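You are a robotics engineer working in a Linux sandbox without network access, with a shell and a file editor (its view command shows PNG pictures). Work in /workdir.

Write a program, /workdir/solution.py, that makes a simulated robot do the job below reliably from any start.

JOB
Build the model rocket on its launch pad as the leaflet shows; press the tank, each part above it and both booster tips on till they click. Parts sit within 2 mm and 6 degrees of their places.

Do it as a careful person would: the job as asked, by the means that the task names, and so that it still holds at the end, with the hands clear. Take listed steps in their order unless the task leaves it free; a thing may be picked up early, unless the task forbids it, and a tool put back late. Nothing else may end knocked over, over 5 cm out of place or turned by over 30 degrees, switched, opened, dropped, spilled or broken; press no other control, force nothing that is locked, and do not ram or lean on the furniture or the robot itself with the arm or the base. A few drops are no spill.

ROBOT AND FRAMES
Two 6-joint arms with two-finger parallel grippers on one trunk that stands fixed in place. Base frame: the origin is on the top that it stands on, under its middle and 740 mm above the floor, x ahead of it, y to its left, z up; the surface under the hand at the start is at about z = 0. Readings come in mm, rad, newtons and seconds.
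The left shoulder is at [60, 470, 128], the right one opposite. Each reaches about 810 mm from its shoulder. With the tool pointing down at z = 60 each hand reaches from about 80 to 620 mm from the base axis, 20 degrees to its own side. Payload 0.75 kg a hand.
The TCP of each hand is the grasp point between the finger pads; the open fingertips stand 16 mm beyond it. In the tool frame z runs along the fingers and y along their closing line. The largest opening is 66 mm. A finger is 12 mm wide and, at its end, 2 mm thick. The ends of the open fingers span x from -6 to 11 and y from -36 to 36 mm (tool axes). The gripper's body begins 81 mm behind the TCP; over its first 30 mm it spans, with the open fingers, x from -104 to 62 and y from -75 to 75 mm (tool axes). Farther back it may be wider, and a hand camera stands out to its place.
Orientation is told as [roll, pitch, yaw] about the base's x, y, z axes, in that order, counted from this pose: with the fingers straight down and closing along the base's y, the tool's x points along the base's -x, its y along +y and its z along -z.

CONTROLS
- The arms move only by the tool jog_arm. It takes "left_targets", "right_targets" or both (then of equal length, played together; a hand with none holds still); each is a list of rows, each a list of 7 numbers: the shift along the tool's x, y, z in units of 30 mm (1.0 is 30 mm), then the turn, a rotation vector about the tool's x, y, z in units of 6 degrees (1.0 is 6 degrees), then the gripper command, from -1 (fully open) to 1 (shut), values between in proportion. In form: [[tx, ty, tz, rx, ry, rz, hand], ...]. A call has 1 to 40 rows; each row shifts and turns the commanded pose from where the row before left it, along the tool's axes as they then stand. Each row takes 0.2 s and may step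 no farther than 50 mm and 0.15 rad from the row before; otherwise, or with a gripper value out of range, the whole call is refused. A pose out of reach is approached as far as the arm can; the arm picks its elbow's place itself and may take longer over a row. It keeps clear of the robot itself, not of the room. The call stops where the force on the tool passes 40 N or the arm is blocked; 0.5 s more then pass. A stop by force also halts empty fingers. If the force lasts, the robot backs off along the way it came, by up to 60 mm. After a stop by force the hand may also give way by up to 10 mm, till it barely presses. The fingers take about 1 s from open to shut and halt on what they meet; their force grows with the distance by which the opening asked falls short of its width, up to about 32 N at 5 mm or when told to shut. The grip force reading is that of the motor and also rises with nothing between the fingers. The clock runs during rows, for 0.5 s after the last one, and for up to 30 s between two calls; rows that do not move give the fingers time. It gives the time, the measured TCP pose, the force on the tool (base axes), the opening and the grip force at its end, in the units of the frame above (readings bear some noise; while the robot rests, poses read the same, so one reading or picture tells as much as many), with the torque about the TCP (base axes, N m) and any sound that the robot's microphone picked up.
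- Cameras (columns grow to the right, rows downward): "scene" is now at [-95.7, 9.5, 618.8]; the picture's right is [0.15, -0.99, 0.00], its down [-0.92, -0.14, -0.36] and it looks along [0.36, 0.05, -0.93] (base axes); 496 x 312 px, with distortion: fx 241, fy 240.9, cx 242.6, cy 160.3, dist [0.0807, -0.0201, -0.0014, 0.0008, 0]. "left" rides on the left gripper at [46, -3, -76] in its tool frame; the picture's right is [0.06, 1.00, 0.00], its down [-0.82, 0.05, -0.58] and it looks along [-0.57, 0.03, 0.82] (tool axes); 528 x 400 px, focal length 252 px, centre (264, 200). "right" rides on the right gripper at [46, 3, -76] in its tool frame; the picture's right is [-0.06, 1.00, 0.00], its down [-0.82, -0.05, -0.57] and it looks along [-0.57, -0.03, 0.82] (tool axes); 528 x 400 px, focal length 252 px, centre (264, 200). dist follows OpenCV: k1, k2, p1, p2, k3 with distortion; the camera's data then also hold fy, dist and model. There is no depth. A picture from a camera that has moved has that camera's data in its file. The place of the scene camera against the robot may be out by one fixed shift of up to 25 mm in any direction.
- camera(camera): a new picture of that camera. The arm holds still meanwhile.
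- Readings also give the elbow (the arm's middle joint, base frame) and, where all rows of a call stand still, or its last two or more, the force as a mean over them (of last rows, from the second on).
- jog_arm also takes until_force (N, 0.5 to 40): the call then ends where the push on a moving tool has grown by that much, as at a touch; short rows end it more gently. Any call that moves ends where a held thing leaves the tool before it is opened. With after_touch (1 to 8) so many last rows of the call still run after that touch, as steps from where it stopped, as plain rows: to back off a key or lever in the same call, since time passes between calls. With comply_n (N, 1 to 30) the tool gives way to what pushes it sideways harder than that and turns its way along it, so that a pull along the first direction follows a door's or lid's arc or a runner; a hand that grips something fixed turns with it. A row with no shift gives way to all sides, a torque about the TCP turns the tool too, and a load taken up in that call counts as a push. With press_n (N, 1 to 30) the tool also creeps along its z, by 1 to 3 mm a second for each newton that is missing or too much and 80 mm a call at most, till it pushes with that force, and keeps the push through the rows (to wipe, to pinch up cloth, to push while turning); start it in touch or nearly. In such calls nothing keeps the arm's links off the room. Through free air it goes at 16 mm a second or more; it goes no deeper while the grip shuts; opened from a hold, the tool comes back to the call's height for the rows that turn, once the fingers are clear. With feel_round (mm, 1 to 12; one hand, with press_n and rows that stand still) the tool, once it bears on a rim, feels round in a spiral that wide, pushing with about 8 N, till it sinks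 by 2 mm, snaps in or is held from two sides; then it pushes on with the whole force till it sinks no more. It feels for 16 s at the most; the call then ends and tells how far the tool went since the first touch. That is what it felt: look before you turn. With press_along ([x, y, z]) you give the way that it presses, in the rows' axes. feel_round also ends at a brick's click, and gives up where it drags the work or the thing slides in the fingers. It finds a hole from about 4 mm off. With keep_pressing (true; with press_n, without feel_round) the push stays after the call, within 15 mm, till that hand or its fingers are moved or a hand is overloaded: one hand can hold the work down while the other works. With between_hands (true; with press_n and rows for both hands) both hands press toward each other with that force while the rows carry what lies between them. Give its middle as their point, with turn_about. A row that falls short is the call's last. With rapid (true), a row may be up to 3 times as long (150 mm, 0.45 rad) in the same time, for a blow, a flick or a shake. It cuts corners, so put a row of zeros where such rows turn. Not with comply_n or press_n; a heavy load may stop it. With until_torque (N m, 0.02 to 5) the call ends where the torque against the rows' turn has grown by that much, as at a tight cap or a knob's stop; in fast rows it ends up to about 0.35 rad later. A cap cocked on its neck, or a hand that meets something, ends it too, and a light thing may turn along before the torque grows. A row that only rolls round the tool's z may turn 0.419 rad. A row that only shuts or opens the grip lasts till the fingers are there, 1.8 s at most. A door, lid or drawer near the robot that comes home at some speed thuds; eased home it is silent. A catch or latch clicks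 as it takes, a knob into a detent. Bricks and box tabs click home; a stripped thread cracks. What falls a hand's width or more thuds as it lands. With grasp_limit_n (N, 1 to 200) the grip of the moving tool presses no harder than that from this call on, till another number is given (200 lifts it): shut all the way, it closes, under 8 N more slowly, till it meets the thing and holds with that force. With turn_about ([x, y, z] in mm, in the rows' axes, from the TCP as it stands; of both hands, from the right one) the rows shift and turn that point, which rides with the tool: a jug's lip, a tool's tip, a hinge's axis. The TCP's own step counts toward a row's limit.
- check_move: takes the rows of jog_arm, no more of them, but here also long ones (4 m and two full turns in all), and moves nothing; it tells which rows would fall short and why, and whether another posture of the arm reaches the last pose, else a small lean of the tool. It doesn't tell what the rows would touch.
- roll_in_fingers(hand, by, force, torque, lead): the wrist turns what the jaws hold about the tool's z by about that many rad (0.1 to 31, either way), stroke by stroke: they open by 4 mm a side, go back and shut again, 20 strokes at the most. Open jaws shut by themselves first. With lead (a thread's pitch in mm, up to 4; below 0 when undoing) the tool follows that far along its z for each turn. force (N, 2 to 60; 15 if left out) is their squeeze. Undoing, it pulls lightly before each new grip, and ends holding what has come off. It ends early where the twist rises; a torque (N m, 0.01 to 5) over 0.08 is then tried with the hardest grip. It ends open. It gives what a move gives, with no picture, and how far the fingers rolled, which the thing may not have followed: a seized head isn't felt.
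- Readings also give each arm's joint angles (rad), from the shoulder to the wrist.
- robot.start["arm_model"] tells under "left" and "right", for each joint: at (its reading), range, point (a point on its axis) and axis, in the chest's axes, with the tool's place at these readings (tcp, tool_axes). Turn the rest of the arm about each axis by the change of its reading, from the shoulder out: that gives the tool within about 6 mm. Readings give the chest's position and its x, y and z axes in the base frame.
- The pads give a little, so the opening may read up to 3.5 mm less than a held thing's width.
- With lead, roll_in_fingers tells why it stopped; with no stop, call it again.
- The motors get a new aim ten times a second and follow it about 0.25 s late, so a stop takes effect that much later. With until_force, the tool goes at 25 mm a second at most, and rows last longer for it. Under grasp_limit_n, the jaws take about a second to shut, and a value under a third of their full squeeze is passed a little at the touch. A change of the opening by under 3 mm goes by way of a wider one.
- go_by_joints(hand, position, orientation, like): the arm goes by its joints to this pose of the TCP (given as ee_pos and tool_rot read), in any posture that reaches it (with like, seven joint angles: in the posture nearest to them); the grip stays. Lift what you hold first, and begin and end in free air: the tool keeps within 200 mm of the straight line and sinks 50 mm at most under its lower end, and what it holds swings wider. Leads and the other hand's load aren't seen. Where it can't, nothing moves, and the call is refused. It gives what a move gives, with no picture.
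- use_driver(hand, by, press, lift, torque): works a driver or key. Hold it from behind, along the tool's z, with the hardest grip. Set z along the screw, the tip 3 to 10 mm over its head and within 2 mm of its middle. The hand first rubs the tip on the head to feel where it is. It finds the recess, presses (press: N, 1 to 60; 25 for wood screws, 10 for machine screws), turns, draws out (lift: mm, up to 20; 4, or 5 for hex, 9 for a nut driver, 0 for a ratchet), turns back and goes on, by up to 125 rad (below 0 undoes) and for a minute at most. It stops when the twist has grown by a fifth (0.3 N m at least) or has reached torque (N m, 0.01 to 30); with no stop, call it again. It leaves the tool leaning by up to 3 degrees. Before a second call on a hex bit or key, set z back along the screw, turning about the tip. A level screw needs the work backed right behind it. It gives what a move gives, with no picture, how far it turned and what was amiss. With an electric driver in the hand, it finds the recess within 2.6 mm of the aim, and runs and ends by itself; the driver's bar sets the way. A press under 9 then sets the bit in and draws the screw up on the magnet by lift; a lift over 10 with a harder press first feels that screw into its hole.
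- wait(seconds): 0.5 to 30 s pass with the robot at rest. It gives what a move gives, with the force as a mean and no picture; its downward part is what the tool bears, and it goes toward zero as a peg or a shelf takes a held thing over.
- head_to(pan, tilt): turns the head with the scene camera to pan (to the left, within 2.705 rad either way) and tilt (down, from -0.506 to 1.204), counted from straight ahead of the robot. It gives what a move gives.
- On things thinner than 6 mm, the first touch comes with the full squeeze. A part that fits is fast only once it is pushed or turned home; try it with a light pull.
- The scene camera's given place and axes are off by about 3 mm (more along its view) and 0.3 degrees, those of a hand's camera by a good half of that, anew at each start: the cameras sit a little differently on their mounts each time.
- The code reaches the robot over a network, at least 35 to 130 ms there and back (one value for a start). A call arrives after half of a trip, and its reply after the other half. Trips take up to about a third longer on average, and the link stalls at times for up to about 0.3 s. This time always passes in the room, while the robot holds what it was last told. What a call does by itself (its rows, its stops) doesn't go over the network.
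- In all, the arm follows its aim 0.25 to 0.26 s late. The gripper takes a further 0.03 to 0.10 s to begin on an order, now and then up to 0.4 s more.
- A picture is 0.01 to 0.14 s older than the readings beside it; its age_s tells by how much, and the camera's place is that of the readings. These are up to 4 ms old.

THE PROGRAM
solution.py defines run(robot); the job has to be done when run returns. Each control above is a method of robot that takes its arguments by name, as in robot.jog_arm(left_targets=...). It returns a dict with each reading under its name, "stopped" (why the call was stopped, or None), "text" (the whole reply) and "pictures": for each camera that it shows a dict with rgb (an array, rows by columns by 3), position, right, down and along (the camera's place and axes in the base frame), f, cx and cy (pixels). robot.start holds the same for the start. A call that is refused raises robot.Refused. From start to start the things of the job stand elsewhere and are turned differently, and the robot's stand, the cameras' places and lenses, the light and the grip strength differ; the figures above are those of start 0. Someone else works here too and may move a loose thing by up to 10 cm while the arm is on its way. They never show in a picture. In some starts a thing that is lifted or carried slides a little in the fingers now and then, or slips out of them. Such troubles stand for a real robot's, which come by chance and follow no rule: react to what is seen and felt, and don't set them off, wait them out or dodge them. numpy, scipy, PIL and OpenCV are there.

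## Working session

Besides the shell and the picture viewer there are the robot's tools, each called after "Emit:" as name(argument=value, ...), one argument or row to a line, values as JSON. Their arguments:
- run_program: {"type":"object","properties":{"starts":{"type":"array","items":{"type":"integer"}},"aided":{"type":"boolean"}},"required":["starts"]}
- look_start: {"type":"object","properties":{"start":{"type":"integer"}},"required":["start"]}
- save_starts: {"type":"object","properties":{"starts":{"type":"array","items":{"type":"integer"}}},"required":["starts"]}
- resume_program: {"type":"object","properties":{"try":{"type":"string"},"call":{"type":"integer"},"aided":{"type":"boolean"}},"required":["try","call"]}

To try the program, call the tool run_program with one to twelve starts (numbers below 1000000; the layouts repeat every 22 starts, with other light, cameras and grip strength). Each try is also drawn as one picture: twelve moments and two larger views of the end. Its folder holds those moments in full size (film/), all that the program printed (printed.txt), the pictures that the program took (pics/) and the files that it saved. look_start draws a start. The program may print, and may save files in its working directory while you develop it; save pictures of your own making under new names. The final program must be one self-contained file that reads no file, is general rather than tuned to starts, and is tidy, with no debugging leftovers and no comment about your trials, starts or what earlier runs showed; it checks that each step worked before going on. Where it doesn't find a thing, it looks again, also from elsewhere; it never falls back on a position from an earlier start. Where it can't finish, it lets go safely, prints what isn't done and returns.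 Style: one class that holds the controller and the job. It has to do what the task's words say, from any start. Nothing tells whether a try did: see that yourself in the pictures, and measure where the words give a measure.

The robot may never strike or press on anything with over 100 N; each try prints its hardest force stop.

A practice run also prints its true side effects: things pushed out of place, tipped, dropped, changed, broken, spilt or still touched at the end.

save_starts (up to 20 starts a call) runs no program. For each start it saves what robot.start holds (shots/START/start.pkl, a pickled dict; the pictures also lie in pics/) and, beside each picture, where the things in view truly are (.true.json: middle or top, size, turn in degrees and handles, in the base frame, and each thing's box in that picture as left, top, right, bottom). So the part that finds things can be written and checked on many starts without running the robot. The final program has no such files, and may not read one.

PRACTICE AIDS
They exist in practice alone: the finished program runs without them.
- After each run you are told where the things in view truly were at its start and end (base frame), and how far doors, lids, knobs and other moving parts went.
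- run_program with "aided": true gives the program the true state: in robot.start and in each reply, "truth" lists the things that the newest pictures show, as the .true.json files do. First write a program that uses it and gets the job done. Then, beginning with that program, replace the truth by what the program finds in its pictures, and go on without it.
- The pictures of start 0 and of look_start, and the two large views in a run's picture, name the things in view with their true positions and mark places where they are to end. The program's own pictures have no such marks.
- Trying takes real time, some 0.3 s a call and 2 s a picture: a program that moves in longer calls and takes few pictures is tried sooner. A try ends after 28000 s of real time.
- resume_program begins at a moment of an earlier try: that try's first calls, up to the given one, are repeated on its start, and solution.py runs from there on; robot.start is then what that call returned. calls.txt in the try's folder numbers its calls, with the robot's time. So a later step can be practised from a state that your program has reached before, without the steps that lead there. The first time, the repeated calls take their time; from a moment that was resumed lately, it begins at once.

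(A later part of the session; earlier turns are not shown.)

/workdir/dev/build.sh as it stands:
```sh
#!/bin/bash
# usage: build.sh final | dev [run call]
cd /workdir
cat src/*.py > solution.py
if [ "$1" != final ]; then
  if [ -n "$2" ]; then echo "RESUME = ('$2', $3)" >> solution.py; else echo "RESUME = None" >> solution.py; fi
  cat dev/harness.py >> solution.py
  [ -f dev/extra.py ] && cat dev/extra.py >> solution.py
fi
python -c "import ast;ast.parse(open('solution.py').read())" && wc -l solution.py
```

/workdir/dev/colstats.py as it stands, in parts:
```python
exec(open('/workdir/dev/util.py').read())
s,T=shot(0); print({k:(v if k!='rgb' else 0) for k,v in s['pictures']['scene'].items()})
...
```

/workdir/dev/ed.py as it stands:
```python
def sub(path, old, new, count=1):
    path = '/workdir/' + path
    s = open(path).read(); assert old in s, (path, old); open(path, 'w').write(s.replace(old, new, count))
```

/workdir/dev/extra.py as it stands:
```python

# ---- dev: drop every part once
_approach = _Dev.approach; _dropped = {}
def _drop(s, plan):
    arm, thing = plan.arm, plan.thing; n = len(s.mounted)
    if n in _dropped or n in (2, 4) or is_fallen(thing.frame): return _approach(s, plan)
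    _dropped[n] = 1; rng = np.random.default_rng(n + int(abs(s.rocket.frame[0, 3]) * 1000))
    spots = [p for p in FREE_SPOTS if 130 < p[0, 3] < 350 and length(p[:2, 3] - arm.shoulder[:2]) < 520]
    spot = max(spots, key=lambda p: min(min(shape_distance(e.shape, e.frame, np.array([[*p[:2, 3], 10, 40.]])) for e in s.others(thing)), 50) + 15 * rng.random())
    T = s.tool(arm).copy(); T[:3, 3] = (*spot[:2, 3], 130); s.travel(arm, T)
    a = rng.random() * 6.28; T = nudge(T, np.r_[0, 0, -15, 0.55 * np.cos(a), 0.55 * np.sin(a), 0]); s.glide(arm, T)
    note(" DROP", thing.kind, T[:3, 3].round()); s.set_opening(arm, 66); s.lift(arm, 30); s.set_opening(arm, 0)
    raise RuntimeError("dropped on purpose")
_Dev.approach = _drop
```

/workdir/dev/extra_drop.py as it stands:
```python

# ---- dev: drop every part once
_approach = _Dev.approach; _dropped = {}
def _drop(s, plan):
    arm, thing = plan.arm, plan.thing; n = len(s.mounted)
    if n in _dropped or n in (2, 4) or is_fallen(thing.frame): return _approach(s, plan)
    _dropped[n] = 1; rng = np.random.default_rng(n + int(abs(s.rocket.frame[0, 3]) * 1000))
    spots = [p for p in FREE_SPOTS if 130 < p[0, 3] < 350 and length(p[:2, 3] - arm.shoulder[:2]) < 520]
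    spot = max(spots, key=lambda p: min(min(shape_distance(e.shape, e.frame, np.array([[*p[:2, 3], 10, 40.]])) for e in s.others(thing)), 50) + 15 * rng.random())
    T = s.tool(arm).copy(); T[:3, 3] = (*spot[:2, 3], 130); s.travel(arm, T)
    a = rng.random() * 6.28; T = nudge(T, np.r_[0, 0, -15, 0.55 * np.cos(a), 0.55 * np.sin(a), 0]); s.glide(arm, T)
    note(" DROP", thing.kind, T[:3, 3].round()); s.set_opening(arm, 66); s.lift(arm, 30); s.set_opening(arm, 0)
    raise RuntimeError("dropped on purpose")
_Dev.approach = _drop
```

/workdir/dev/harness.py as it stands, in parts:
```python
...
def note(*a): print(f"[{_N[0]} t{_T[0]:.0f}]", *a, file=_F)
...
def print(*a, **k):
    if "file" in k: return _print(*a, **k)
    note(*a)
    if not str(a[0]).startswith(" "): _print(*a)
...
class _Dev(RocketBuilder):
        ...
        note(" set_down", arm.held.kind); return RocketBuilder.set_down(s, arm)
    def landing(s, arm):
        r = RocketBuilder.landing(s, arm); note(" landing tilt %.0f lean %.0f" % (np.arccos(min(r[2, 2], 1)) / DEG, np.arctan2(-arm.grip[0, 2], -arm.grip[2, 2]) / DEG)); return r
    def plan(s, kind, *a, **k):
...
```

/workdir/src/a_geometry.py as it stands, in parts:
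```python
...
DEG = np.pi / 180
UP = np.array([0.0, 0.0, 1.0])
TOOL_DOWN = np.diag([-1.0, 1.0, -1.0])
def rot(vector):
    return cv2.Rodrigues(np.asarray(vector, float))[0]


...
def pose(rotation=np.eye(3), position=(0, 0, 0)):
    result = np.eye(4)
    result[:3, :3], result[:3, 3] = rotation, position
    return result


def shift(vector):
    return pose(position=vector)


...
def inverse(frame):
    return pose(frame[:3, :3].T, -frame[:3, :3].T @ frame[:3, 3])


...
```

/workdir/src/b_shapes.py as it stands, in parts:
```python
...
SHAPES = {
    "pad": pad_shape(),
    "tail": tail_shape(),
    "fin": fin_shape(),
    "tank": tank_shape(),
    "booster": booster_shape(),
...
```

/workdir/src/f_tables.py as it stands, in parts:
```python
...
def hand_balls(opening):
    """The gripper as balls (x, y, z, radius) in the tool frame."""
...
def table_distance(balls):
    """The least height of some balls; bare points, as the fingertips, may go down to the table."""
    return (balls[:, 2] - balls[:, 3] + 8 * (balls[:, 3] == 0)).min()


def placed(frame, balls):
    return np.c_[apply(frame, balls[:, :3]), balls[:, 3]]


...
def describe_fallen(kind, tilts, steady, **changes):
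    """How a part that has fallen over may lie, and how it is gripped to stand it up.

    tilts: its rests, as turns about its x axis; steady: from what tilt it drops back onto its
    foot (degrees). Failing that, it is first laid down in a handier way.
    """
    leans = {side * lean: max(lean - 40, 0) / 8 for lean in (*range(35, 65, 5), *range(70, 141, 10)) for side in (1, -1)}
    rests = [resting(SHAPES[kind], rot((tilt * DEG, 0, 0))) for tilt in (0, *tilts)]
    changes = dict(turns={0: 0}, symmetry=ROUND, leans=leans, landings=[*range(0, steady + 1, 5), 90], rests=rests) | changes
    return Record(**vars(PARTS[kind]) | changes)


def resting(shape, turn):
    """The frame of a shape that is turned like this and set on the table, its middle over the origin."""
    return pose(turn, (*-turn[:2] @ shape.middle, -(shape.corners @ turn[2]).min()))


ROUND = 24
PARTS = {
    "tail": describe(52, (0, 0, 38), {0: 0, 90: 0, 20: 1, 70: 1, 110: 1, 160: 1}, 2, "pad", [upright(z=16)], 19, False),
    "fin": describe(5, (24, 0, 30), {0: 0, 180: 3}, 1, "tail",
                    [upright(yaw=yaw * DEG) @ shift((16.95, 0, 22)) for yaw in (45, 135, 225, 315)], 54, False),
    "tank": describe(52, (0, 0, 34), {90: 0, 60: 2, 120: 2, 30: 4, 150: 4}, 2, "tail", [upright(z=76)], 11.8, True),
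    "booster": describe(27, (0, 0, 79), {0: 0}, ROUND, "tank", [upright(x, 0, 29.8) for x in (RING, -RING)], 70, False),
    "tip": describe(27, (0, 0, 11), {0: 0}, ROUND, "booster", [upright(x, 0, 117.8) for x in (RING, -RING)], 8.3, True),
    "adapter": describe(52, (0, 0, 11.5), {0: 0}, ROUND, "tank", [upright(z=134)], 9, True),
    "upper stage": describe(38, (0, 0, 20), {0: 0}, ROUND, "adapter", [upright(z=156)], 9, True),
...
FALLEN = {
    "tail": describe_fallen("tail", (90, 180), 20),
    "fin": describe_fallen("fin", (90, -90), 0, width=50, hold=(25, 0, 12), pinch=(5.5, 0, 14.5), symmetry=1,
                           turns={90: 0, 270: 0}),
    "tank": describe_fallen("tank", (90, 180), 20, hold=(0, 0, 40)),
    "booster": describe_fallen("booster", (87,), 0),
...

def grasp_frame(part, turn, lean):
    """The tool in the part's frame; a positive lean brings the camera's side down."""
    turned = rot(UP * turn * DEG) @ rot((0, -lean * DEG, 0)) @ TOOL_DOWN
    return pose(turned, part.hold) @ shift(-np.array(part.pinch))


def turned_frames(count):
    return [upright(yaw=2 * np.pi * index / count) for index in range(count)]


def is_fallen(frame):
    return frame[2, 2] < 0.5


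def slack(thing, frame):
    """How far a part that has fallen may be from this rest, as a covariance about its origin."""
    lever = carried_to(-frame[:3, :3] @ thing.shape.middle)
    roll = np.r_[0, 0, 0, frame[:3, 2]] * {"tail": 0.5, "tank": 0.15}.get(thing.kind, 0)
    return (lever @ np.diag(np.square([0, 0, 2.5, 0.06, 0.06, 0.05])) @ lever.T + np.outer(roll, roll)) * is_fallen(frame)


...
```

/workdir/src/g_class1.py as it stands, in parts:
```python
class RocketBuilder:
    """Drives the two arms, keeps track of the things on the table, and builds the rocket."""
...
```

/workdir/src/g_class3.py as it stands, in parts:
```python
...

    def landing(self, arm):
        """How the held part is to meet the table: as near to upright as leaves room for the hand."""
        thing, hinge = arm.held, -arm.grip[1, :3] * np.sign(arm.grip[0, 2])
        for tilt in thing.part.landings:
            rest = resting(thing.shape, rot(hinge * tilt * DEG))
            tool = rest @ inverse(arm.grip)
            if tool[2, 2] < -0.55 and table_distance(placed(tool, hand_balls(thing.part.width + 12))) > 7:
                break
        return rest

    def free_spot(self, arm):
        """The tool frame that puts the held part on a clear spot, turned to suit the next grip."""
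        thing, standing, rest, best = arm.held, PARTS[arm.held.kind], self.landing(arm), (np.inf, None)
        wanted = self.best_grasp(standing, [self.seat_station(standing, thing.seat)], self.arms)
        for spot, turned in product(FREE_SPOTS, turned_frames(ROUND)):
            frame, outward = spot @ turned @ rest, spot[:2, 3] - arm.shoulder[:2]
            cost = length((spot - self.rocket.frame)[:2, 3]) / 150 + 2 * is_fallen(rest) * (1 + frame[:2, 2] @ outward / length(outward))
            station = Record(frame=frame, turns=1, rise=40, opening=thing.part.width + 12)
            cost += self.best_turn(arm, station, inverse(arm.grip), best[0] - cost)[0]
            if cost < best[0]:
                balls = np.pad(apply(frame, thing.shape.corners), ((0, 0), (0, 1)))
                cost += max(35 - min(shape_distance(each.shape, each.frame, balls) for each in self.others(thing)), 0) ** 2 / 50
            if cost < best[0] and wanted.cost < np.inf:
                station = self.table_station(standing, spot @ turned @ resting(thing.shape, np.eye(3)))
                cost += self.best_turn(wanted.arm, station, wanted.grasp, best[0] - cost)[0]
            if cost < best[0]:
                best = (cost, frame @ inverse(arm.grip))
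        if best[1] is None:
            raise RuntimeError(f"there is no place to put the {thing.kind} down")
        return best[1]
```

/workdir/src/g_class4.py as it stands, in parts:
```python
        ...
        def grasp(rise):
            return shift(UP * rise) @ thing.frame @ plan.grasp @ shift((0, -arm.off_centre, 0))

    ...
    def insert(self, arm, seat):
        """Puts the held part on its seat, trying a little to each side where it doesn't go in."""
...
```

```bash
cd /workdir/dev; cat > /tmp/e1.py <<'EOF'
import sys; sys.path.insert(0,'/workdir/dev')
from ed import sub
sub('src/g_class3.py', '''    def landing(self, arm):
        """How the held part is to meet the table: as near to upright as leaves room for the hand."""
        thing, hinge = arm.held, -arm.grip[1, :3] * np.sign(arm.grip[0, 2])
        for tilt in thing.part.landings:
            rest = resting(thing.shape, rot(hinge * tilt * DEG))
            tool = rest @ inverse(arm.grip)
            if tool[2, 2] < -0.55 and table_distance(placed(tool, hand_balls(thing.part.width + 12))) > 7:
                break
        return rest

''', '')
sub('src/g_class3.py', '''        thing, standing, rest, best = arm.held, PARTS[arm.held.kind], self.landing(arm), (np.inf, None)
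''', '''        thing, standing, best = arm.held, PARTS[arm.held.kind], (np.inf, None)
        rest = landing(thing.part, thing.shape, arm.grip)
''')
sub('src/f_tables.py', '''def grasp_frame(part, turn, lean):
    """The tool in the part's frame; a positive lean brings the camera's side down."""
    turned = rot(UP * turn * DEG) @ rot((0, -lean * DEG, 0)) @ TOOL_DOWN
    return pose(turned, part.hold) @ shift(-np.array(part.pinch))


def turned_frames''', '''def turned_frames''')
sub('src/f_tables.py', '''def is_fallen(frame):
    return frame[2, 2] < 0.5


def slack''', '''def slack''')
sub('src/f_tables.py', '''    leans = {side * lean: max(lean - 40, 0) / 8 for lean in (*range(35, 65, 5), *range(70, 141, 10)) for side in (1, -1)}
    rests = [resting(SHAPES[kind], rot((tilt * DEG, 0, 0))) for tilt in (0, *tilts)]
    changes = dict(turns={0: 0}, symmetry=ROUND, leans=leans, landings=[*range(0, steady + 1, 5), 90], rests=rests) | changes
    return Record(**vars(PARTS[kind]) | changes)

''', '''    rests = [resting(SHAPES[kind], rot((tilt * DEG, 0, 0))) for tilt in (0, *tilts)]
    changes = dict(turns={0: 0}, symmetry=ROUND, leans={}, landings=[*range(0, steady + 1, 5), 90], rests=rests) | changes
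    part = Record(**vars(PARTS[kind]) | changes)
    for lean, side in product((*range(35, 65, 5), *range(70, 141, 10)), (1, -1)):
        rest = landing(part, SHAPES[kind], inverse(grasp_frame(part, min(part.turns), side * (lean + 1))))
        part.leans[side * lean] = max(lean - 40, 0) / 8 + 4 * is_fallen(rest)
    return part


def grasp_frame(part, turn, lean):
    """The tool in the part's frame; a positive lean brings the camera's side down."""
    turned = rot(UP * turn * DEG) @ rot((0, -lean * DEG, 0)) @ TOOL_DOWN
    return pose(turned, part.hold) @ shift(-np.array(part.pinch))


def is_fallen(frame):
    return frame[2, 2] < 0.5

''')
sub('src/f_tables.py', '''ROUND = 24
''', '''def landing(part, shape, grip):
    """How a held part is to meet the table: as near to upright as leaves room for the hand."""
    hinge = -grip[1, :3] * np.sign(grip[0, 2])
    for tilt in part.landings:
        rest = resting(shape, rot(hinge * tilt * DEG))
        tool = rest @ inverse(grip)
        if tool[2, 2] < -0.55 and table_distance(placed(tool, hand_balls(part.width + 12))) > 6:
            break
    return rest


ROUND = 24
''')
sub('dev/harness.py', '''    def landing(s, arm):
        r = RocketBuilder.landing(s, arm); note(''', '''    def free_spot(s, arm):
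        r = landing(arm.held.part, arm.held.shape, arm.grip); note(''')
sub('dev/harness.py', '''np.arctan2(-arm.grip[0, 2], -arm.grip[2, 2]) / DEG)); return r''', '''np.arctan2(-arm.grip[0, 2], -arm.grip[2, 2]) / DEG)); return RocketBuilder.free_spot(s, arm)''')
sub('dev/t_fall.py', 'r=B.landing(a)', 'r=landing(t.part,t.shape,a.grip)')
sub('dev/t_fall.py', 'np.arctan2(p.grasp[2,0],', 'np.arctan2(-p.grasp[2,0],')
EOF
cd /workdir; python /tmp/e1.py; mv dev/extra.py dev/extra_drop.py; dev/build.sh dev; cd dev; cat t_plan.py | head -30; python - <<'EOF'
from t_plan import *
for k,p in FALLEN.items(): print(k, {l:round(c,1) for l,c in p.leans.items() if abs(l)<95})
EOF
time python t_fall.py 0 fin
```

```text
1834 solution.py
# plans for all parts at the true frames of each layout
from util import *
exec(''.join(open(f).read() for f in sorted(glob.glob('/workdir/src/g_*.py'))))
class R: pass
def setup(n):
    s,T=shot(n); r=R(); r.start=s; B=RocketBuilder(r); T=list(T)
    for t in B.things:
        c=[i for i,(k,f) in enumerate(T) if k==t.kind]
        if c: t.frame=T.pop(c[0])[1]; t.lost=False
    fins=[t for t in B.things if t.kind=='fin']; rack=[t for t in B.things if t.kind=='rack'][0]
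    rack.frame=pose(fins[0].frame[:3,:3],np.mean([f.frame[:3,3] for f in fins],0))@shift((24.5,0,-5))
    return B
if __name__=='__main__':
  for n in map(int,sys.argv[1:]):
    B=setup(n); out=''; t0=time.time()
    for kind in [k for k,p in PARTS.items() for _ in p.seats]:
        p=B.plan(kind); out+=f" {kind[:3]}:{p.arm.hand[0]}{p.cost:.1f}/{round(np.arcsin(np.clip(p.grasp[2,0],-1,1))/DEG)}"+'R'*p.regrip if p.cost<np.inf else ' INF'
        B.record(p)
    print(n,out,'%.0fs'%(time.time()-t0),flush=True)
tail {35: np.float64(0.0), -35: np.float64(0.0), 40: np.float64(0.0), -40: np.float64(0.0), 45: np.float64(0.6), -45: np.float64(0.6), 50: np.float64(1.2), -50: np.float64(1.2), 55: np.float64(1.9), -55: np.float64(1.9), 60: np.float64(2.5), -60: np.float64(2.5), 70: np.float64(3.8), -70: np.float64(3.8), 80: np.float64(9.0), -80: np.float64(9.0), 90: np.float64(10.2), -90: np.float64(10.2)}
fin {35: np.float64(0.0), -35: np.float64(0.0), 40: np.float64(0.0), -40: np.float64(0.0), 45: np.float64(0.6), -45: np.float64(0.6), 50: np.float64(1.2), -50: np.float64(5.2), 55: np.float64(1.9), -55: np.float64(5.9), 60: np.float64(6.5), -60: np.float64(6.5), 70: np.float64(7.8), -70: np.float64(7.8), 80: np.float64(9.0), -80: np.float64(9.0), 90: np.float64(10.2), -90: np.float64(10.2)}
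tank {35: np.float64(0.0), -35: np.float64(0.0), 40: np.float64(0.0), -40: np.float64(0.0), 45: np.float64(0.6), -45: np.float64(0.6), 50: np.float64(1.2), -50: np.float64(1.2), 55: np.float64(1.9), -55: np.float64(1.9), 60: np.float64(2.5), -60: np.float64(2.5), 70: np.float64(3.8), -70: np.float64(3.8), 80: np.float64(9.0), -80: np.float64(9.0), 90: np.float64(10.2), -90: np.float64(10.2)}
booster {35: np.float64(0.0), -35: np.float64(0.0), 40: np.float64(0.0), -40: np.float64(0.0), 45: np.float64(0.6), -45: np.float64(0.6), 50: np.float64(1.2), -50: np.float64(1.2), 55: np.float64(1.9), -55: np.float64(1.9), 60: np.float64(6.5), -60: np.float64(6.5), 70: np.float64(7.8), -70: np.float64(7.8), 80: np.float64(9.0), -80: np.float64(9.0), 90: np.float64(10.2), -90: np.float64(10.2)}
tip {35: np.float64(0.0), -35: np.float64(0.0), 40: np.float64(0.0), -40: np.float64(0.0), 45: np.float64(0.6), -45: np.float64(0.6), 50: np.float64(1.2), -50: np.float64(1.2), 55: np.float64(1.9), -55: np.float64(1.9), 60: np.float64(2.5), -60: np.float64(2.5), 70: np.float64(3.8), -70: np.float64(3.8), 80: np.float64(5.0), -80: np.float64(9.0), 90: np.float64(10.2), -90: np.float64(10.2)}
adapter {35: np.float64(0.0), -35: np.float64(0.0), 40: np.float64(0.0), -40: np.float64(0.0), 45: np.float64(0.6), -45: np.float64(0.6), 50: np.float64(1.2), -50: np.float64(1.2), 55: np.float64(1.9), -55: np.float64(1.9), 60: np.float64(2.5), -60: np.float64(2.5), 70: np.float64(3.8), -70: np.float64(3.8), 80: np.float64(5.0), -80: np.float64(5.0), 90: np.float64(6.2), -90: np.float64(6.2)}
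upper stage {35: np.float64(0.0), -35: np.float64(0.0), 40: np.float64(0.0), -40: np.float64(0.0), 45: np.float64(0.6), -45: np.float64(0.6), 50: np.float64(1.2), -50: np.float64(1.2), 55: np.float64(1.9), -55: np.float64(1.9), 60: np.float64(2.5), -60: np.float64(2.5), 70: np.float64(3.8), -70: np.float64(3.8), 80: np.float64(9.0), -80: np.float64(9.0), 90: np.float64(10.2), -90: np.float64(10.2)}
nose {35: np.float64(0.0), -35: np.float64(0.0), 40: np.float64(0.0), -40: np.float64(0.0), 45: np.float64(0.6), -45: np.float64(0.6), 50: np.float64(1.2), -50: np.float64(1.2), 55: np.float64(1.9), -55: np.float64(1.9), 60: np.float64(2.5), -60: np.float64(2.5), 70: np.float64(3.8), -70: np.float64(7.8), 80: np.float64(9.0), -80: np.float64(9.0), 90: np.float64(10.2), -90: np.float64(10.2)}
fin 90  | r 11 lam 45 sl 45 land 0 0s | r 11 lam 45 sl 45 land 0 0s | r 17 lam -60 sl 30 land 90 0s | r 11 lam -40 sl 50 land 0 0s | r 16 lam 60 sl 30 land 90 0s | r 13 lam -40 sl 50 land 0 0s
fin 90  | r 11 lam -40 sl 50 land 0 0s | r 16 lam 60 sl 30 land 90 0s | r 14 lam -40 sl 50 land 0 0s | r 11 lam 45 sl 45 land 0 0s | r 11 lam 45 sl 45 land 0 0s | r 17 lam -60 sl 30 land 90 0s
real	0m3.669s
user	0m3.729s
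sys	0m0.161s
```

```bash
cd /workdir; sed -e 's/if n in _dropped or n in (2, 4) or/if n in _dropped or n == 0 or/' dev/extra_drop.py > dev/extra.py; cat >> dev/extra.py <<'EOF'
ATTEMPTS = 9
_mount = _Dev.mount
_Dev.mount = lambda s, kind: len(s.mounted) < 5 and _mount(s, kind)
EOF
dev/build.sh dev
```

```text
1851 solution.py
```

Emit:
run_program(
  starts=[3,7,12],
  aided=true,
)

```text
start 3: the program ran to its end; ended at 925 s after 566 calls; force stops 0; side effects: none; picture: runs/019_start3/film.png
truly, at the start (base frame, mm): launch pad middle [136.0, 3.0, 18.0], turned -90.0 degrees; tail section middle [31.0, -194.0, 36.0], turned -108.0 degrees; fin middle [161.0, 312.0, 32.0], turned -2.0 degrees; fin middle [159.0, 266.0, 32.0], turned -2.0 degrees; fin middle [158.0, 220.0, 32.0], turned -2.0 degrees; fin middle [156.0, 174.0, 32.0], turned -2.0 degrees; booster middle [59.0, 159.0, 48.0], turned 90.0 degrees; booster middle [255.0, -21.0, 48.0], turned -71.0 degrees; fuel tank middle [197.0, -342.0, 34.0], turned 118.0 degrees; booster tip middle [315.0, 211.0, 15.0], turned 104.0 degrees; booster tip middle [316.0, 44.0, 15.0], turned -7.0 degrees; stage adapter middle [244.0, -189.0, 16.0], turned 143.0 degrees; upper stage middle [297.0, -337.0, 25.0], turned -32.0 degrees; nose cone middle [7.0, -264.0, 24.0], turned 92.0 degrees; leaflet middle [506.0, -12.0, 133.0], turned -91.0 degrees; booster stand middle [244.0, 245.0, 18.0], turned -90.0 degrees
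truly, at the end (base frame, mm): launch pad middle [136.0, 4.0, 18.0], turned -90.0 degrees; tail section middle [136.0, 4.0, 52.0], turned -88.0 degrees; fin middle [166.0, -25.0, 49.0], turned -43.0 degrees; fin middle [165.0, 34.0, 49.0], turned 45.0 degrees; fin middle [157.0, 222.0, 32.0], turned -2.0 degrees; fin middle [238.0, 95.0, 4.0], turned 31.0 degrees; booster middle [25.0, 158.0, 13.0], turned 90.0 degrees; booster middle [253.0, -59.0, 13.0], turned 1.0 degrees; fuel tank middle [197.0, -342.0, 34.0], turned 118.0 degrees; booster tip middle [315.0, 211.0, 15.0], turned 104.0 degrees; booster tip middle [316.0, 44.0, 15.0], turned -7.0 degrees; stage adapter middle [244.0, -189.0, 16.0], turned 143.0 degrees; upper stage middle [297.0, -337.0, 25.0], turned -32.0 degrees; nose cone middle [7.0, -264.0, 24.0], turned 92.0 degrees; booster stand middle [243.0, 248.0, 18.0], turned -91.0 degrees; fin rack middle [157.0, 245.0, 8.0], turned -92.0 degrees
Setback: dropped on purpose.
Setback: the fin stands otherwise than was planned for.
Setback: the fin needs another grip to reach its seat.
Setback: the fin needs another grip to reach its seat.
Setback: dropped on purpose.
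Setback: the fin stands otherwise than was planned for.
Setback: the fin needs another grip to reach its seat.
Setback: dropped on purpose.
Setback: the fin stands otherwise than was planned for.
Setback: the fin needs another grip to reach its seat.
Setback: the fin needs another grip to reach its seat.
Setback: the fin needs another grip to reach its seat.
Setback: the fin needs another grip to reach its seat.
Setback: the fin needs another grip to reach its seat.
Setback: the fin needs another grip to reach its seat.
Setback: the fin needs another grip to reach its seat.
Not done: fin, fin, tank, booster, booster, tip, tip, adapter, upper stage, nose.

start 7: the program ran to its end; ended at 843 s after 548 calls; force stops 0; side effects: none; picture: runs/019_start7/film.png
truly, at the start (base frame, mm): launch pad middle [149.0, -10.0, 18.0], turned -86.0 degrees; tail section middle [23.0, -315.0, 36.0], turned -163.0 degrees; fin middle [58.0, 284.0, 32.0], turned -2.0 degrees; fin middle [56.0, 238.0, 32.0], turned -2.0 degrees; fin middle [55.0, 192.0, 32.0], turned -2.0 degrees; fin middle [53.0, 146.0, 32.0], turned -2.0 degrees; booster middle [231.0, 341.0, 48.0], turned -152.0 degrees; booster middle [219.0, 245.0, 53.0], turned 126.0 degrees; fuel tank middle [194.0, -278.0, 34.0], turned 107.0 degrees; booster tip middle [67.0, -139.0, 15.0], turned -162.0 degrees; booster tip middle [279.0, -135.0, 15.0], turned -100.0 degrees; stage adapter middle [154.0, 118.0, 16.0], turned -70.0 degrees; upper stage middle [309.0, 25.0, 25.0], turned 0.0 degrees; nose cone middle [262.0, -382.0, 24.0], turned 46.0 degrees; booster stand middle [236.0, 242.0, 18.0], turned -84.0 degrees; fin rack middle [55.0, 215.0, 8.0], turned -92.0 degrees
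truly, at the end (base frame, mm): launch pad middle [148.0, -10.0, 18.0], turned -86.0 degrees; tail section middle [148.0, -11.0, 52.0], turned 94.0 degrees; fin middle [58.0, 288.0, 32.0], turned -1.0 degrees; fin middle [192.0, -43.0, 41.0], turned -40.0 degrees; fin middle [121.0, -42.0, 49.0], turned -131.0 degrees; fin middle [246.0, 0.0, 10.0], turned -79.0 degrees; booster middle [231.0, 341.0, 48.0], turned -152.0 degrees; booster middle [219.0, 245.0, 53.0], turned 126.0 degrees; fuel tank middle [194.0, -278.0, 34.0], turned 107.0 degrees; booster tip middle [67.0, -139.0, 15.0], turned -162.0 degrees; booster tip middle [279.0, -135.0, 15.0], turned -100.0 degrees; stage adapter middle [153.0, 118.0, 16.0], turned -70.0 degrees; upper stage middle [309.0, 25.0, 25.0], turned 0.0 degrees; nose cone middle [262.0, -382.0, 24.0], turned 46.0 degrees; booster stand middle [236.0, 242.0, 18.0], turned -84.0 degrees; fin rack middle [55.0, 218.0, 8.0], turned -92.0 degrees
Setback: dropped on purpose.
Setback: the fin stands otherwise than was planned for.
Setback: dropped on purpose.
Setback: the fin stands otherwise than was planned for.
Setback: the fin needs another grip to reach its seat.
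Setback: the fin needs another grip to reach its seat.
Setback: dropped on purpose.
Setback: the left arm stopped short.
Setback: the fin is not where it was.
Setback: the fin is not where it was.
Setback: the fin is not where it was.
Setback: the fin is not where it was.
Setback: the fin is not where it was.
Setback: the launch pad is not to be seen.
Setback: the launch pad is not to be seen.
Not done: fin, fin, tank, booster, booster, tip, tip, adapter, upper stage, nose.

start 12: the program ran to its end; ended at 711 s after 483 calls; force stops 0; side effects: none; picture: runs/019_start12/film.png
truly, at the start (base frame, mm): launch pad middle [137.0, -2.0, 18.0], turned -176.0 degrees; tail section middle [114.0, -226.0, 36.0], turned 93.0 degrees; fin middle [138.0, 264.0, 32.0], turned 0.0 degrees; fin middle [138.0, 218.0, 32.0], turned 0.0 degrees; fin middle [138.0, 172.0, 32.0], turned 0.0 degrees; fin middle [138.0, 126.0, 32.0], turned 0.0 degrees; booster middle [275.0, 108.0, 48.0], turned -161.0 degrees; booster middle [445.0, 283.0, 48.0], turned -107.0 degrees; fuel tank middle [54.0, -319.0, 34.0], turned -175.0 degrees; booster tip middle [204.0, 341.0, 15.0], turned -38.0 degrees; booster tip middle [2.0, 84.0, 15.0], turned -136.0 degrees; stage adapter middle [288.0, -51.0, 16.0], turned -130.0 degrees; upper stage middle [262.0, -156.0, 25.0], turned -28.0 degrees; nose cone middle [295.0, -321.0, 24.0], turned 105.0 degrees; leaflet middle [494.0, 8.0, 133.0], turned -86.0 degrees; fin rack middle [137.0, 195.0, 8.0], turned -90.0 degrees
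truly, at the end (base frame, mm): launch pad middle [140.0, -6.0, 18.0], turned -175.0 degrees; tail section middle [140.0, -5.0, 52.0], turned -175.0 degrees; fin middle [171.0, -33.0, 49.0], turned -40.0 degrees; fin middle [138.0, 223.0, 32.0], turned -1.0 degrees; fin middle [137.0, 177.0, 32.0], turned 0.0 degrees; fin middle [37.0, 69.0, 10.0], turned 122.0 degrees; booster middle [275.0, 108.0, 48.0], turned -161.0 degrees; booster middle [445.0, 283.0, 48.0], turned -107.0 degrees; fuel tank middle [54.0, -319.0, 34.0], turned -175.0 degrees; booster tip middle [204.0, 341.0, 15.0], turned -38.0 degrees; stage adapter middle [288.0, -51.0, 16.0], turned -130.0 degrees; upper stage middle [262.0, -156.0, 25.0], turned -28.0 degrees; nose cone middle [295.0, -321.0, 24.0], turned 105.0 degrees; fin rack middle [137.0, 200.0, 8.0], turned -90.0 degrees; booster stand middle [244.0, 245.0, 18.0], turned -90.0 degrees
Setback: dropped on purpose.
Setback: the fin stands otherwise than was planned for.
Setback: the fin needs another grip to reach its seat.
Setback: the fin needs another grip to reach its seat.
Setback: the right arm stopped short.
Setback: the fin needs another grip to reach its seat.
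Setback: dropped on purpose.
Setback: the fin does not sit right.
Setback: the fin needs another grip to reach its seat.
Setback: the fin does not sit right.
Setback: the fin is not where it was.
Setback: the left arm stopped short.
Setback: the left arm stopped short.
Setback: the left arm stopped short.
Setback: the left arm stopped short.
Setback: the left arm stopped short.
Setback: the left arm stopped short.
Setback: the left arm stopped short.
Not done: fin, fin, fin, tank, booster, booster, tip, tip, adapter, upper stage, nose.
```

```bash
cd /workdir; for r in 3 7 12; do echo "== $r"; grep -n "landing\|Setback\|DROP\|TRUTH\|plan fin\|inspect\|slide\|\] ! " runs/019_start$r/trace.txt | cut -d: -f2- | cut -c1-170 | sed -n 1,75p; done
```

```text
== 3
[49 t78]  slide tail True -0.6
[54 t82]  inspect tail [ 0.1  0.3 -0.5  0.2  0.1  0.1]
[57 t89] plan fin left cost 0.5 at [123. 174.   5.] lean 0  1.1s
[68 t111] plan fin left cost 0.5 at [123. 312.   5.] lean -10  1.1s
[84 t133]  DROP fin [240.  90. 115.]
[88 t139] Setback: dropped on purpose.
[92 t145]    TRUTH fin [274.0, 18.0, 4.0] tilt 90 yaw 100.0
[92 t145]    TRUTH booster [253.0, -59.0, 13.0] tilt 87 yaw 1.0
[92 t145] plan fin left cost 0.8 at [259. -11.   0.] lean -10  1.3s
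[95 t152] Setback: the fin stands otherwise than was planned for.
[98 t161]    TRUTH fin [274.0, 18.0, 4.0] tilt 90 yaw 100.0
[98 t161]    TRUTH booster [253.0, -59.0, 13.0] tilt 87 yaw 1.0
[98 t161] plan fin left cost 20.5 at [306.  -4.   2.] lean 100 regrip 2.4s
[103 t176] plan fin left cost 20.4 at [307.  -4.   3.] lean -100 regrip 2.3s
[119 t202]  landing tilt 90 lean -100
[132 t227] Setback: the fin needs another grip to reach its seat.
[135 t233]    TRUTH fin [237.0, 93.0, 4.0] tilt 90 yaw -43.0
[135 t233]    TRUTH booster [253.0, -59.0, 13.0] tilt 87 yaw 1.0
[135 t233] plan fin left cost 11.5 at [203.  88.   6.] lean -40 regrip 1.4s
[149 t265]  landing tilt 0 lean 54
[160 t289] Setback: the fin needs another grip to reach its seat.
[163 t296]    TRUTH booster [253.0, -59.0, 13.0] tilt 87 yaw 1.0
[163 t296] plan fin right cost 0.5 at [ 109. -198.    0.] lean -10  1.9s
[191 t338]  slide fin True 0.6
[196 t345]  inspect fin [-0.4  0.4  0.4  0.7  0.1 -0.2]
[199 t351]    TRUTH booster [253.0, -59.0, 13.0] tilt 87 yaw 1.0
[199 t351] plan fin left cost 0.5 at [139. 267.   5.] lean -10  0.9s
[215 t373]  DROP fin [290. 135. 115.]
[219 t379] Setback: dropped on purpose.
[223 t386]    TRUTH fin [224.0, 159.0, 4.0] tilt 90 yaw -89.0
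[223 t386]    TRUTH booster [253.0, -59.0, 13.0] tilt 87 yaw 1.0
[223 t386] plan fin left cost 0.5 at [214. 163.   0.] lean -10  0.7s
[226 t391] Setback: the fin stands otherwise than was planned for.
[229 t397]    TRUTH fin [224.0, 159.0, 4.0] tilt 90 yaw -89.0
[229 t397]    TRUTH booster [253.0, -59.0, 13.0] tilt 87 yaw 1.0
[229 t397] plan fin left cost 29.4 at [256. 182.   5.] lean 55 regrip 2.0s
[234 t412] plan fin left cost 32.1 at [256. 182.   5.] lean 55 regrip 1.3s
[257 t447]  landing tilt 0 lean 54
[270 t471] Setback: the fin needs another grip to reach its seat.
[273 t479]    TRUTH booster [25.0, 158.0, 13.0] tilt 87 yaw 90.0
[273 t479]    TRUTH booster [253.0, -59.0, 13.0] tilt 87 yaw 1.0
[273 t479] plan fin left cost 0.5 at [242. 117.   0.] lean -10  0.6s
[309 t523]  slide fin True 4.6
[314 t529]  inspect fin [-0.1 -0.5  0.7 -0.5  0.1 -0.4]
[317 t535]    TRUTH booster [25.0, 158.0, 13.0] tilt 87 yaw 90.0
[317 t535]    TRUTH booster [253.0, -59.0, 13.0] tilt 87 yaw 1.0
[317 t535] plan fin left cost 0.6 at [134. 174.   5.] lean -10  0.3s
[336 t560]  DROP fin [340. 135. 115.]
[340 t566] Setback: dropped on purpose.
[344 t572]    TRUTH fin [313.0, 158.0, 4.0] tilt 90 yaw 83.0
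[344 t572]    TRUTH booster [25.0, 158.0, 13.0] tilt 87 yaw 90.0
[344 t572]    TRUTH booster [253.0, -59.0, 13.0] tilt 87 yaw 1.0
[344 t572] plan fin left cost 0.5 at [304. 163.   0.] lean -10  0.3s
[347 t577] Setback: the fin stands otherwise than was planned for.
[350 t584]    TRUTH fin [313.0, 158.0, 4.0] tilt 90 yaw 83.0
[350 t584]    TRUTH booster [25.0, 158.0, 13.0] tilt 87 yaw 90.0
[350 t584]    TRUTH booster [253.0, -59.0, 13.0] tilt 87 yaw 1.0
[350 t584] plan fin left cost 21.4 at [340. 128.   6.] lean -100 regrip 0.8s
[355 t594] plan fin left cost 21.8 at [340. 127.   6.] lean -90 regrip 1.0s
[369 t618]  landing tilt 90 lean -91
[378 t634] Setback: the fin needs another grip to reach its seat.
[381 t640]    TRUTH fin [236.0, 92.0, 4.0] tilt 90 yaw 30.0
[381 t640]    TRUTH booster [25.0, 158.0, 13.0] tilt 87 yaw 90.0
[381 t640]    TRUTH booster [253.0, -59.0, 13.0] tilt 87 yaw 1.0
[381 t640] plan fin left cost 16.6 at [230.  54.   7.] lean -70 regrip 0.4s
[386 t650] plan fin left cost 16.5 at [230.  54.   7.] lean -70 regrip 0.5s
[400 t669]  landing tilt 90 lean -70
[409 t684] Setback: the fin needs another grip to reach its seat.
[412 t689]    TRUTH fin [236.0, 95.0, 4.0] tilt 90 yaw 30.0
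[412 t689]    TRUTH booster [25.0, 158.0, 13.0] tilt 87 yaw 90.0
[412 t689]    TRUTH booster [253.0, -59.0, 13.0] tilt 87 yaw 1.0
[412 t689] plan fin left cost 16.5 at [230.  57.   5.] lean -70 regrip 0.6s
[417 t700] plan fin left cost 16.5 at [231.  56.   7.] lean -70 regrip 0.5s
[431 t720]  landing tilt 90 lean -71
[440 t734] Setback: the fin needs another grip to reach its seat.
== 7
[52 t74]  slide tail True 1.7
[57 t78]  inspect tail [ 0.3 -1.  -0.4 -0.6 -0.9  0. ]
[60 t84] plan fin left cost 0.6 at [ 48. 295.   5.] lean -10  1.4s
[71 t106] plan fin left cost 0.6 at [ 48. 249.   5.] lean -10  1.5s
[87 t127]  DROP fin [240.  90. 115.]
[91 t133] Setback: dropped on purpose.
[97 t141]    TRUTH fin [186.0, 138.0, 25.0] tilt 90 yaw -44.0
[97 t141] plan fin left cost 7.2 at [201. 116.   0.] lean -30  2.7s
[100 t152] Setback: the fin stands otherwise than was planned for.
[103 t163]    TRUTH fin [186.0, 138.0, 25.0] tilt 90 yaw -44.0
[103 t163] plan fin left cost 14.0 at [198. 120.  -0.] lean 0  2.8s
[140 t219]  slide fin False 38.6
[161 t240]  slide fin False 51.4
[185 t263]  slide fin False 29.2
[209 t288]  slide fin False 23.8
[223 t303]  slide fin False 15.0
[240 t321]  slide fin True 1.8
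[245 t326]  inspect fin [ 2.8 -0.4  0.2 -1.4  2.2  1.7]
[248 t332]    TRUTH fin [192.0, -43.0, 41.0] tilt 90 yaw -1.0
[248 t332] plan fin left cost 0.7 at [ 27. 189.   5.] lean -10  1.0s
[264 t354]  DROP fin [240.  90. 115.]
[268 t359] Setback: dropped on purpose.
[272 t365]    TRUTH fin [192.0, -43.0, 41.0] tilt 90 yaw -1.0
[272 t365]    TRUTH fin [183.0, 87.0, 4.0] tilt 90 yaw 86.0
[272 t365] plan fin left cost 1.1 at [177.  95.   0.] lean 0  0.6s
[275 t371] Setback: the fin stands otherwise than was planned for.
[278 t378]    TRUTH fin [192.0, -43.0, 41.0] tilt 90 yaw -1.0
[278 t378]    TRUTH fin [183.0, 87.0, 4.0] tilt 90 yaw 86.0
[278 t378] plan fin left cost 20.9 at [205.  55.   8.] lean -90 regrip 1.3s
[283 t388] plan fin left cost 21.0 at [205.  55.   8.] lean -90 regrip 2.0s
[297 t414]  landing tilt 90 lean -90
[308 t438] Setback: the fin needs another grip to reach its seat.
[311 t444]    TRUTH fin [192.0, -43.0, 41.0] tilt 90 yaw -1.0
[311 t444]    TRUTH fin [244.0, 96.0, 4.0] tilt 90 yaw -46.0
[311 t444] plan fin left cost 11.4 at [204.  90.   7.] lean 45 regrip 0.9s
[334 t477]  landing tilt 0 lean 50
[343 t497] Setback: the fin needs another grip to reach its seat.
[346 t503]    TRUTH fin [192.0, -43.0, 41.0] tilt 90 yaw -1.0
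[346 t503] plan fin right cost 0.8 at [ 162. -191.    0.] lean -10  0.7s
[379 t543]  slide fin True 0.7
[384 t548]  inspect fin [-0.1  0.5  0.4  0.5 -0.7 -0.2]
[387 t557]    TRUTH fin [192.0, -43.0, 41.0] tilt 90 yaw -40.0
[387 t557] plan fin left cost 0.6 at [ 26. 144.   5.] lean 0  0.3s
[403 t578]  DROP fin [240.  90. 115.]
[407 t583] Setback: dropped on purpose.
[411 t590]    TRUTH fin [192.0, -43.0, 41.0] tilt 90 yaw -40.0
[411 t590]    TRUTH fin [301.0, 203.0, 10.0] tilt 137 yaw -127.0
[411 t590] plan fin left cost 0.7 at [287. 185.   0.] lean -10  0.3s
[420 t614] ! jog_arm None ['left hand out of reach, approached as far as the arm can: row 8 (row 8: joint 6 at its end (1 is at the shoulder); short by 2.0 mm and 0.052 r
[421 t615] Setback: the left arm stopped short.
[425 t622]    TRUTH fin [192.0, -43.0, 41.0] tilt 90 yaw -40.0
[425 t622]    TRUTH fin [301.0, 203.0, 10.0] tilt 137 yaw -127.0
[425 t622] plan fin left cost 0.7 at [312. 210.  -0.] lean 0  0.3s
[432 t635] Setback: the fin is not where it was.
[436 t647]    TRUTH fin [192.0, -43.0, 41.0] tilt 90 yaw -40.0
[436 t647]    TRUTH fin [301.0, 203.0, 10.0] tilt 137 yaw -127.0
[436 t647] plan fin left cost 2.0 at [311. 210.  -0.] lean -30  0.5s
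[446 t663] Setback: the fin is not where it was.
[450 t672]    TRUTH fin [192.0, -43.0, 41.0] tilt 90 yaw -40.0
[450 t672]    TRUTH fin [301.0, 203.0, 10.0] tilt 137 yaw -127.0
[450 t672] plan fin left cost 3.2 at [314. 216.  -0.] lean 10  0.4s
[457 t686] Setback: the fin is not where it was.
[461 t698]    TRUTH fin [192.0, -43.0, 41.0] tilt 90 yaw -40.0
[461 t698]    TRUTH fin [301.0, 203.0, 10.0] tilt 137 yaw -127.0
[461 t698] plan fin left cost 5.0 at [314. 215.   0.] lean 10  0.9s
[468 t712] Setback: the fin is not where it was.
[472 t724]    TRUTH fin [192.0, -43.0, 41.0] tilt 90 yaw -40.0
[472 t724]    TRUTH fin [301.0, 203.0, 10.0] tilt 137 yaw -127.0
[472 t724] plan fin left cost 5.0 at [314. 215.   0.] lean -30  1.0s
[482 t743] Setback: the fin is not where it was.
[486 t752]    TRUTH fin [192.0, -43.0, 41.0] tilt 90 yaw -40.0
[486 t752]    TRUTH fin [301.0, 203.0, 10.0] tilt 137 yaw -127.0
[486 t752] plan fin left cost 2.2 at [314. 215.   0.] lean 20  0.6s
[516 t796] Setback: the launch pad is not to be seen.
[519 t802]    TRUTH fin [192.0, -43.0, 41.0] tilt 90 yaw -40.0
== 12
[51 t82]  slide tail True 1.8
[56 t87]  inspect tail [ 0.1  0.  -0.6  0.1 -0.1  0.2]
[59 t94] plan fin left cost 0.5 at [113. 129.   5.] lean 0  1.0s
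[70 t116] plan fin left cost 0.6 at [114. 267.   5.] lean -10  1.3s
[88 t140]  DROP fin [340.  45. 115.]
[92 t146] Setback: dropped on purpose.
[96 t154]    TRUTH fin [344.0, 72.0, 4.0] tilt 90 yaw 23.0
[96 t154] plan fin left cost 6.4 at [336.  47.   0.] lean 0  2.3s
[99 t161] Setback: the fin stands otherwise than was planned for.
[102 t169]    TRUTH fin [344.0, 72.0, 4.0] tilt 90 yaw 23.0
[102 t169] plan fin left cost 16.4 at [333.  36.   4.] lean -70 regrip 1.4s
[107 t181] plan fin left cost 16.5 at [333.  36.   4.] lean -70 regrip 1.3s
[121 t203]  landing tilt 90 lean -70
[130 t219] Setback: the fin needs another grip to reach its seat.
[133 t226]    TRUTH fin [136.0, -132.0, 4.0] tilt 90 yaw 15.0
[133 t226] plan fin left cost 15.8 at [ 120. -165.    5.] lean -55 regrip 1.9s
[150 t248]  landing tilt 90 lean -55
[161 t262] Setback: the fin needs another grip to reach its seat.
[164 t269]    TRUTH fin [87.0, -132.0, 4.0] tilt 90 yaw 0.0
[164 t269] plan fin right cost 11.5 at [  63. -160.    4.] lean 50 regrip 1.6s
[185 t308] ! jog_arm None ["right hand out of reach, approached as far as the arm can: row 1 (row 1: the arm would meet the robot's body; short by 25.0 mm and 0.035 rad)"
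[186 t309] Setback: the right arm stopped short.
[189 t315]    TRUTH fin [296.0, -476.0, 233.0] tilt 54 yaw -90.0
[190 t315]  landing tilt 0 lean 51
[199 t336] Setback: the fin needs another grip to reach its seat.
[202 t344] plan fin right cost 0.4 at [ 146. -160.    0.] lean 0  1.5s
[232 t386]  slide fin True 0.1
[237 t391]  inspect fin [-0.6  0.2  0.8  0.4  0.2 -0.3]
[240 t396] plan fin left cost 0.6 at [114. 127.   5.] lean -10  0.9s
[256 t419]  DROP fin [340.  45. 115.]
[260 t426] Setback: dropped on purpose.
[268 t435]    TRUTH fin [234.0, 49.0, 25.0] tilt 90 yaw -20.0
[268 t435] plan fin right cost 1.0 at [252.  41.   0.] lean -10  1.1s
[302 t485]  slide fin False 51.6
[318 t503]  slide fin True -2.5
[326 t511]  inspect fin [-6.7 -5.6  0.   0.1 -0.   2.2]
[326 t511] Setback: the fin does not sit right.
[329 t517]    TRUTH fin [86.0, 28.0, 53.0] tilt 140 yaw 138.0
[329 t517] plan fin right cost 0.2 at [120.   4.  23.] lean 0  2.7s
[348 t543]  landing tilt 0 lean -18
[361 t564] Setback: the fin needs another grip to reach its seat.
[364 t569]    TRUTH fin [133.0, -162.0, 25.0] tilt 90 yaw -100.0
[364 t569] plan fin right cost 0.1 at [ 134. -157.    0.] lean 0  0.9s
[393 t606]  slide fin True 0.2
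[404 t618]  inspect fin [-76.8  48.8 -22.8  -0.3   0.2 -17.3]
[404 t618] Setback: the fin does not sit right.
[407 t627]    TRUTH fin [37.0, 69.0, 10.0] tilt 137 yaw 122.0
[407 t627] plan fin right cost 2.1 at [51. 57. -0.] lean 0  1.3s
[416 t644] Setback: the fin is not where it was.
[420 t657]    TRUTH fin [37.0, 69.0, 10.0] tilt 137 yaw 122.0
[420 t657] plan fin left cost 11.0 at [55. 40.  0.] lean 40  2.8s
[428 t680] ! jog_arm None ["left hand out of reach, approached as far as the arm can: row 5 (row 5: the arm would meet the robot's body; short by 1.0 mm and 0.122 rad)"]
[429 t681] Setback: the left arm stopped short.
[437 t685] ! jog_arm None ["left hand out of reach, approached as far as the arm can: row 1 (row 1: the arm would meet the robot's body; short by 27.0 mm and 0.017 rad)"]
[438 t686] Setback: the left arm stopped short.
[446 t690] ! jog_arm None ["left hand out of reach, approached as far as the arm can: row 1 (row 1: the arm would meet the robot's body; short by 27.0 mm and 0.017 rad)"]
[447 t691] Setback: the left arm stopped short.
[455 t695] ! jog_arm None ["left hand out of reach, approached as far as the arm can: row 1 (row 1: the arm would meet the robot's body; short by 26.0 mm and 0.017 rad)"]
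[456 t696] Setback: the left arm stopped short.
[464 t700] ! jog_arm None ["left hand out of reach, approached as far as the arm can: row 1 (row 1: the arm would meet the robot's body; short by 27.0 mm and 0.017 rad)"]
[465 t701] Setback: the left arm stopped short.
[473 t705] ! jog_arm None ["left hand out of reach, approached as far as the arm can: row 1 (row 1: the arm would meet the robot's body; short by 24.0 mm and 0.017 rad)"]
[474 t706] Setback: the left arm stopped short.
[482 t710] ! jog_arm None ["left hand out of reach, approached as far as the arm can: row 1 (row 1: the arm would meet the robot's body; short by 22.0 mm and 0.017 rad)"]
[483 t711] Setback: the left arm stopped short.
```

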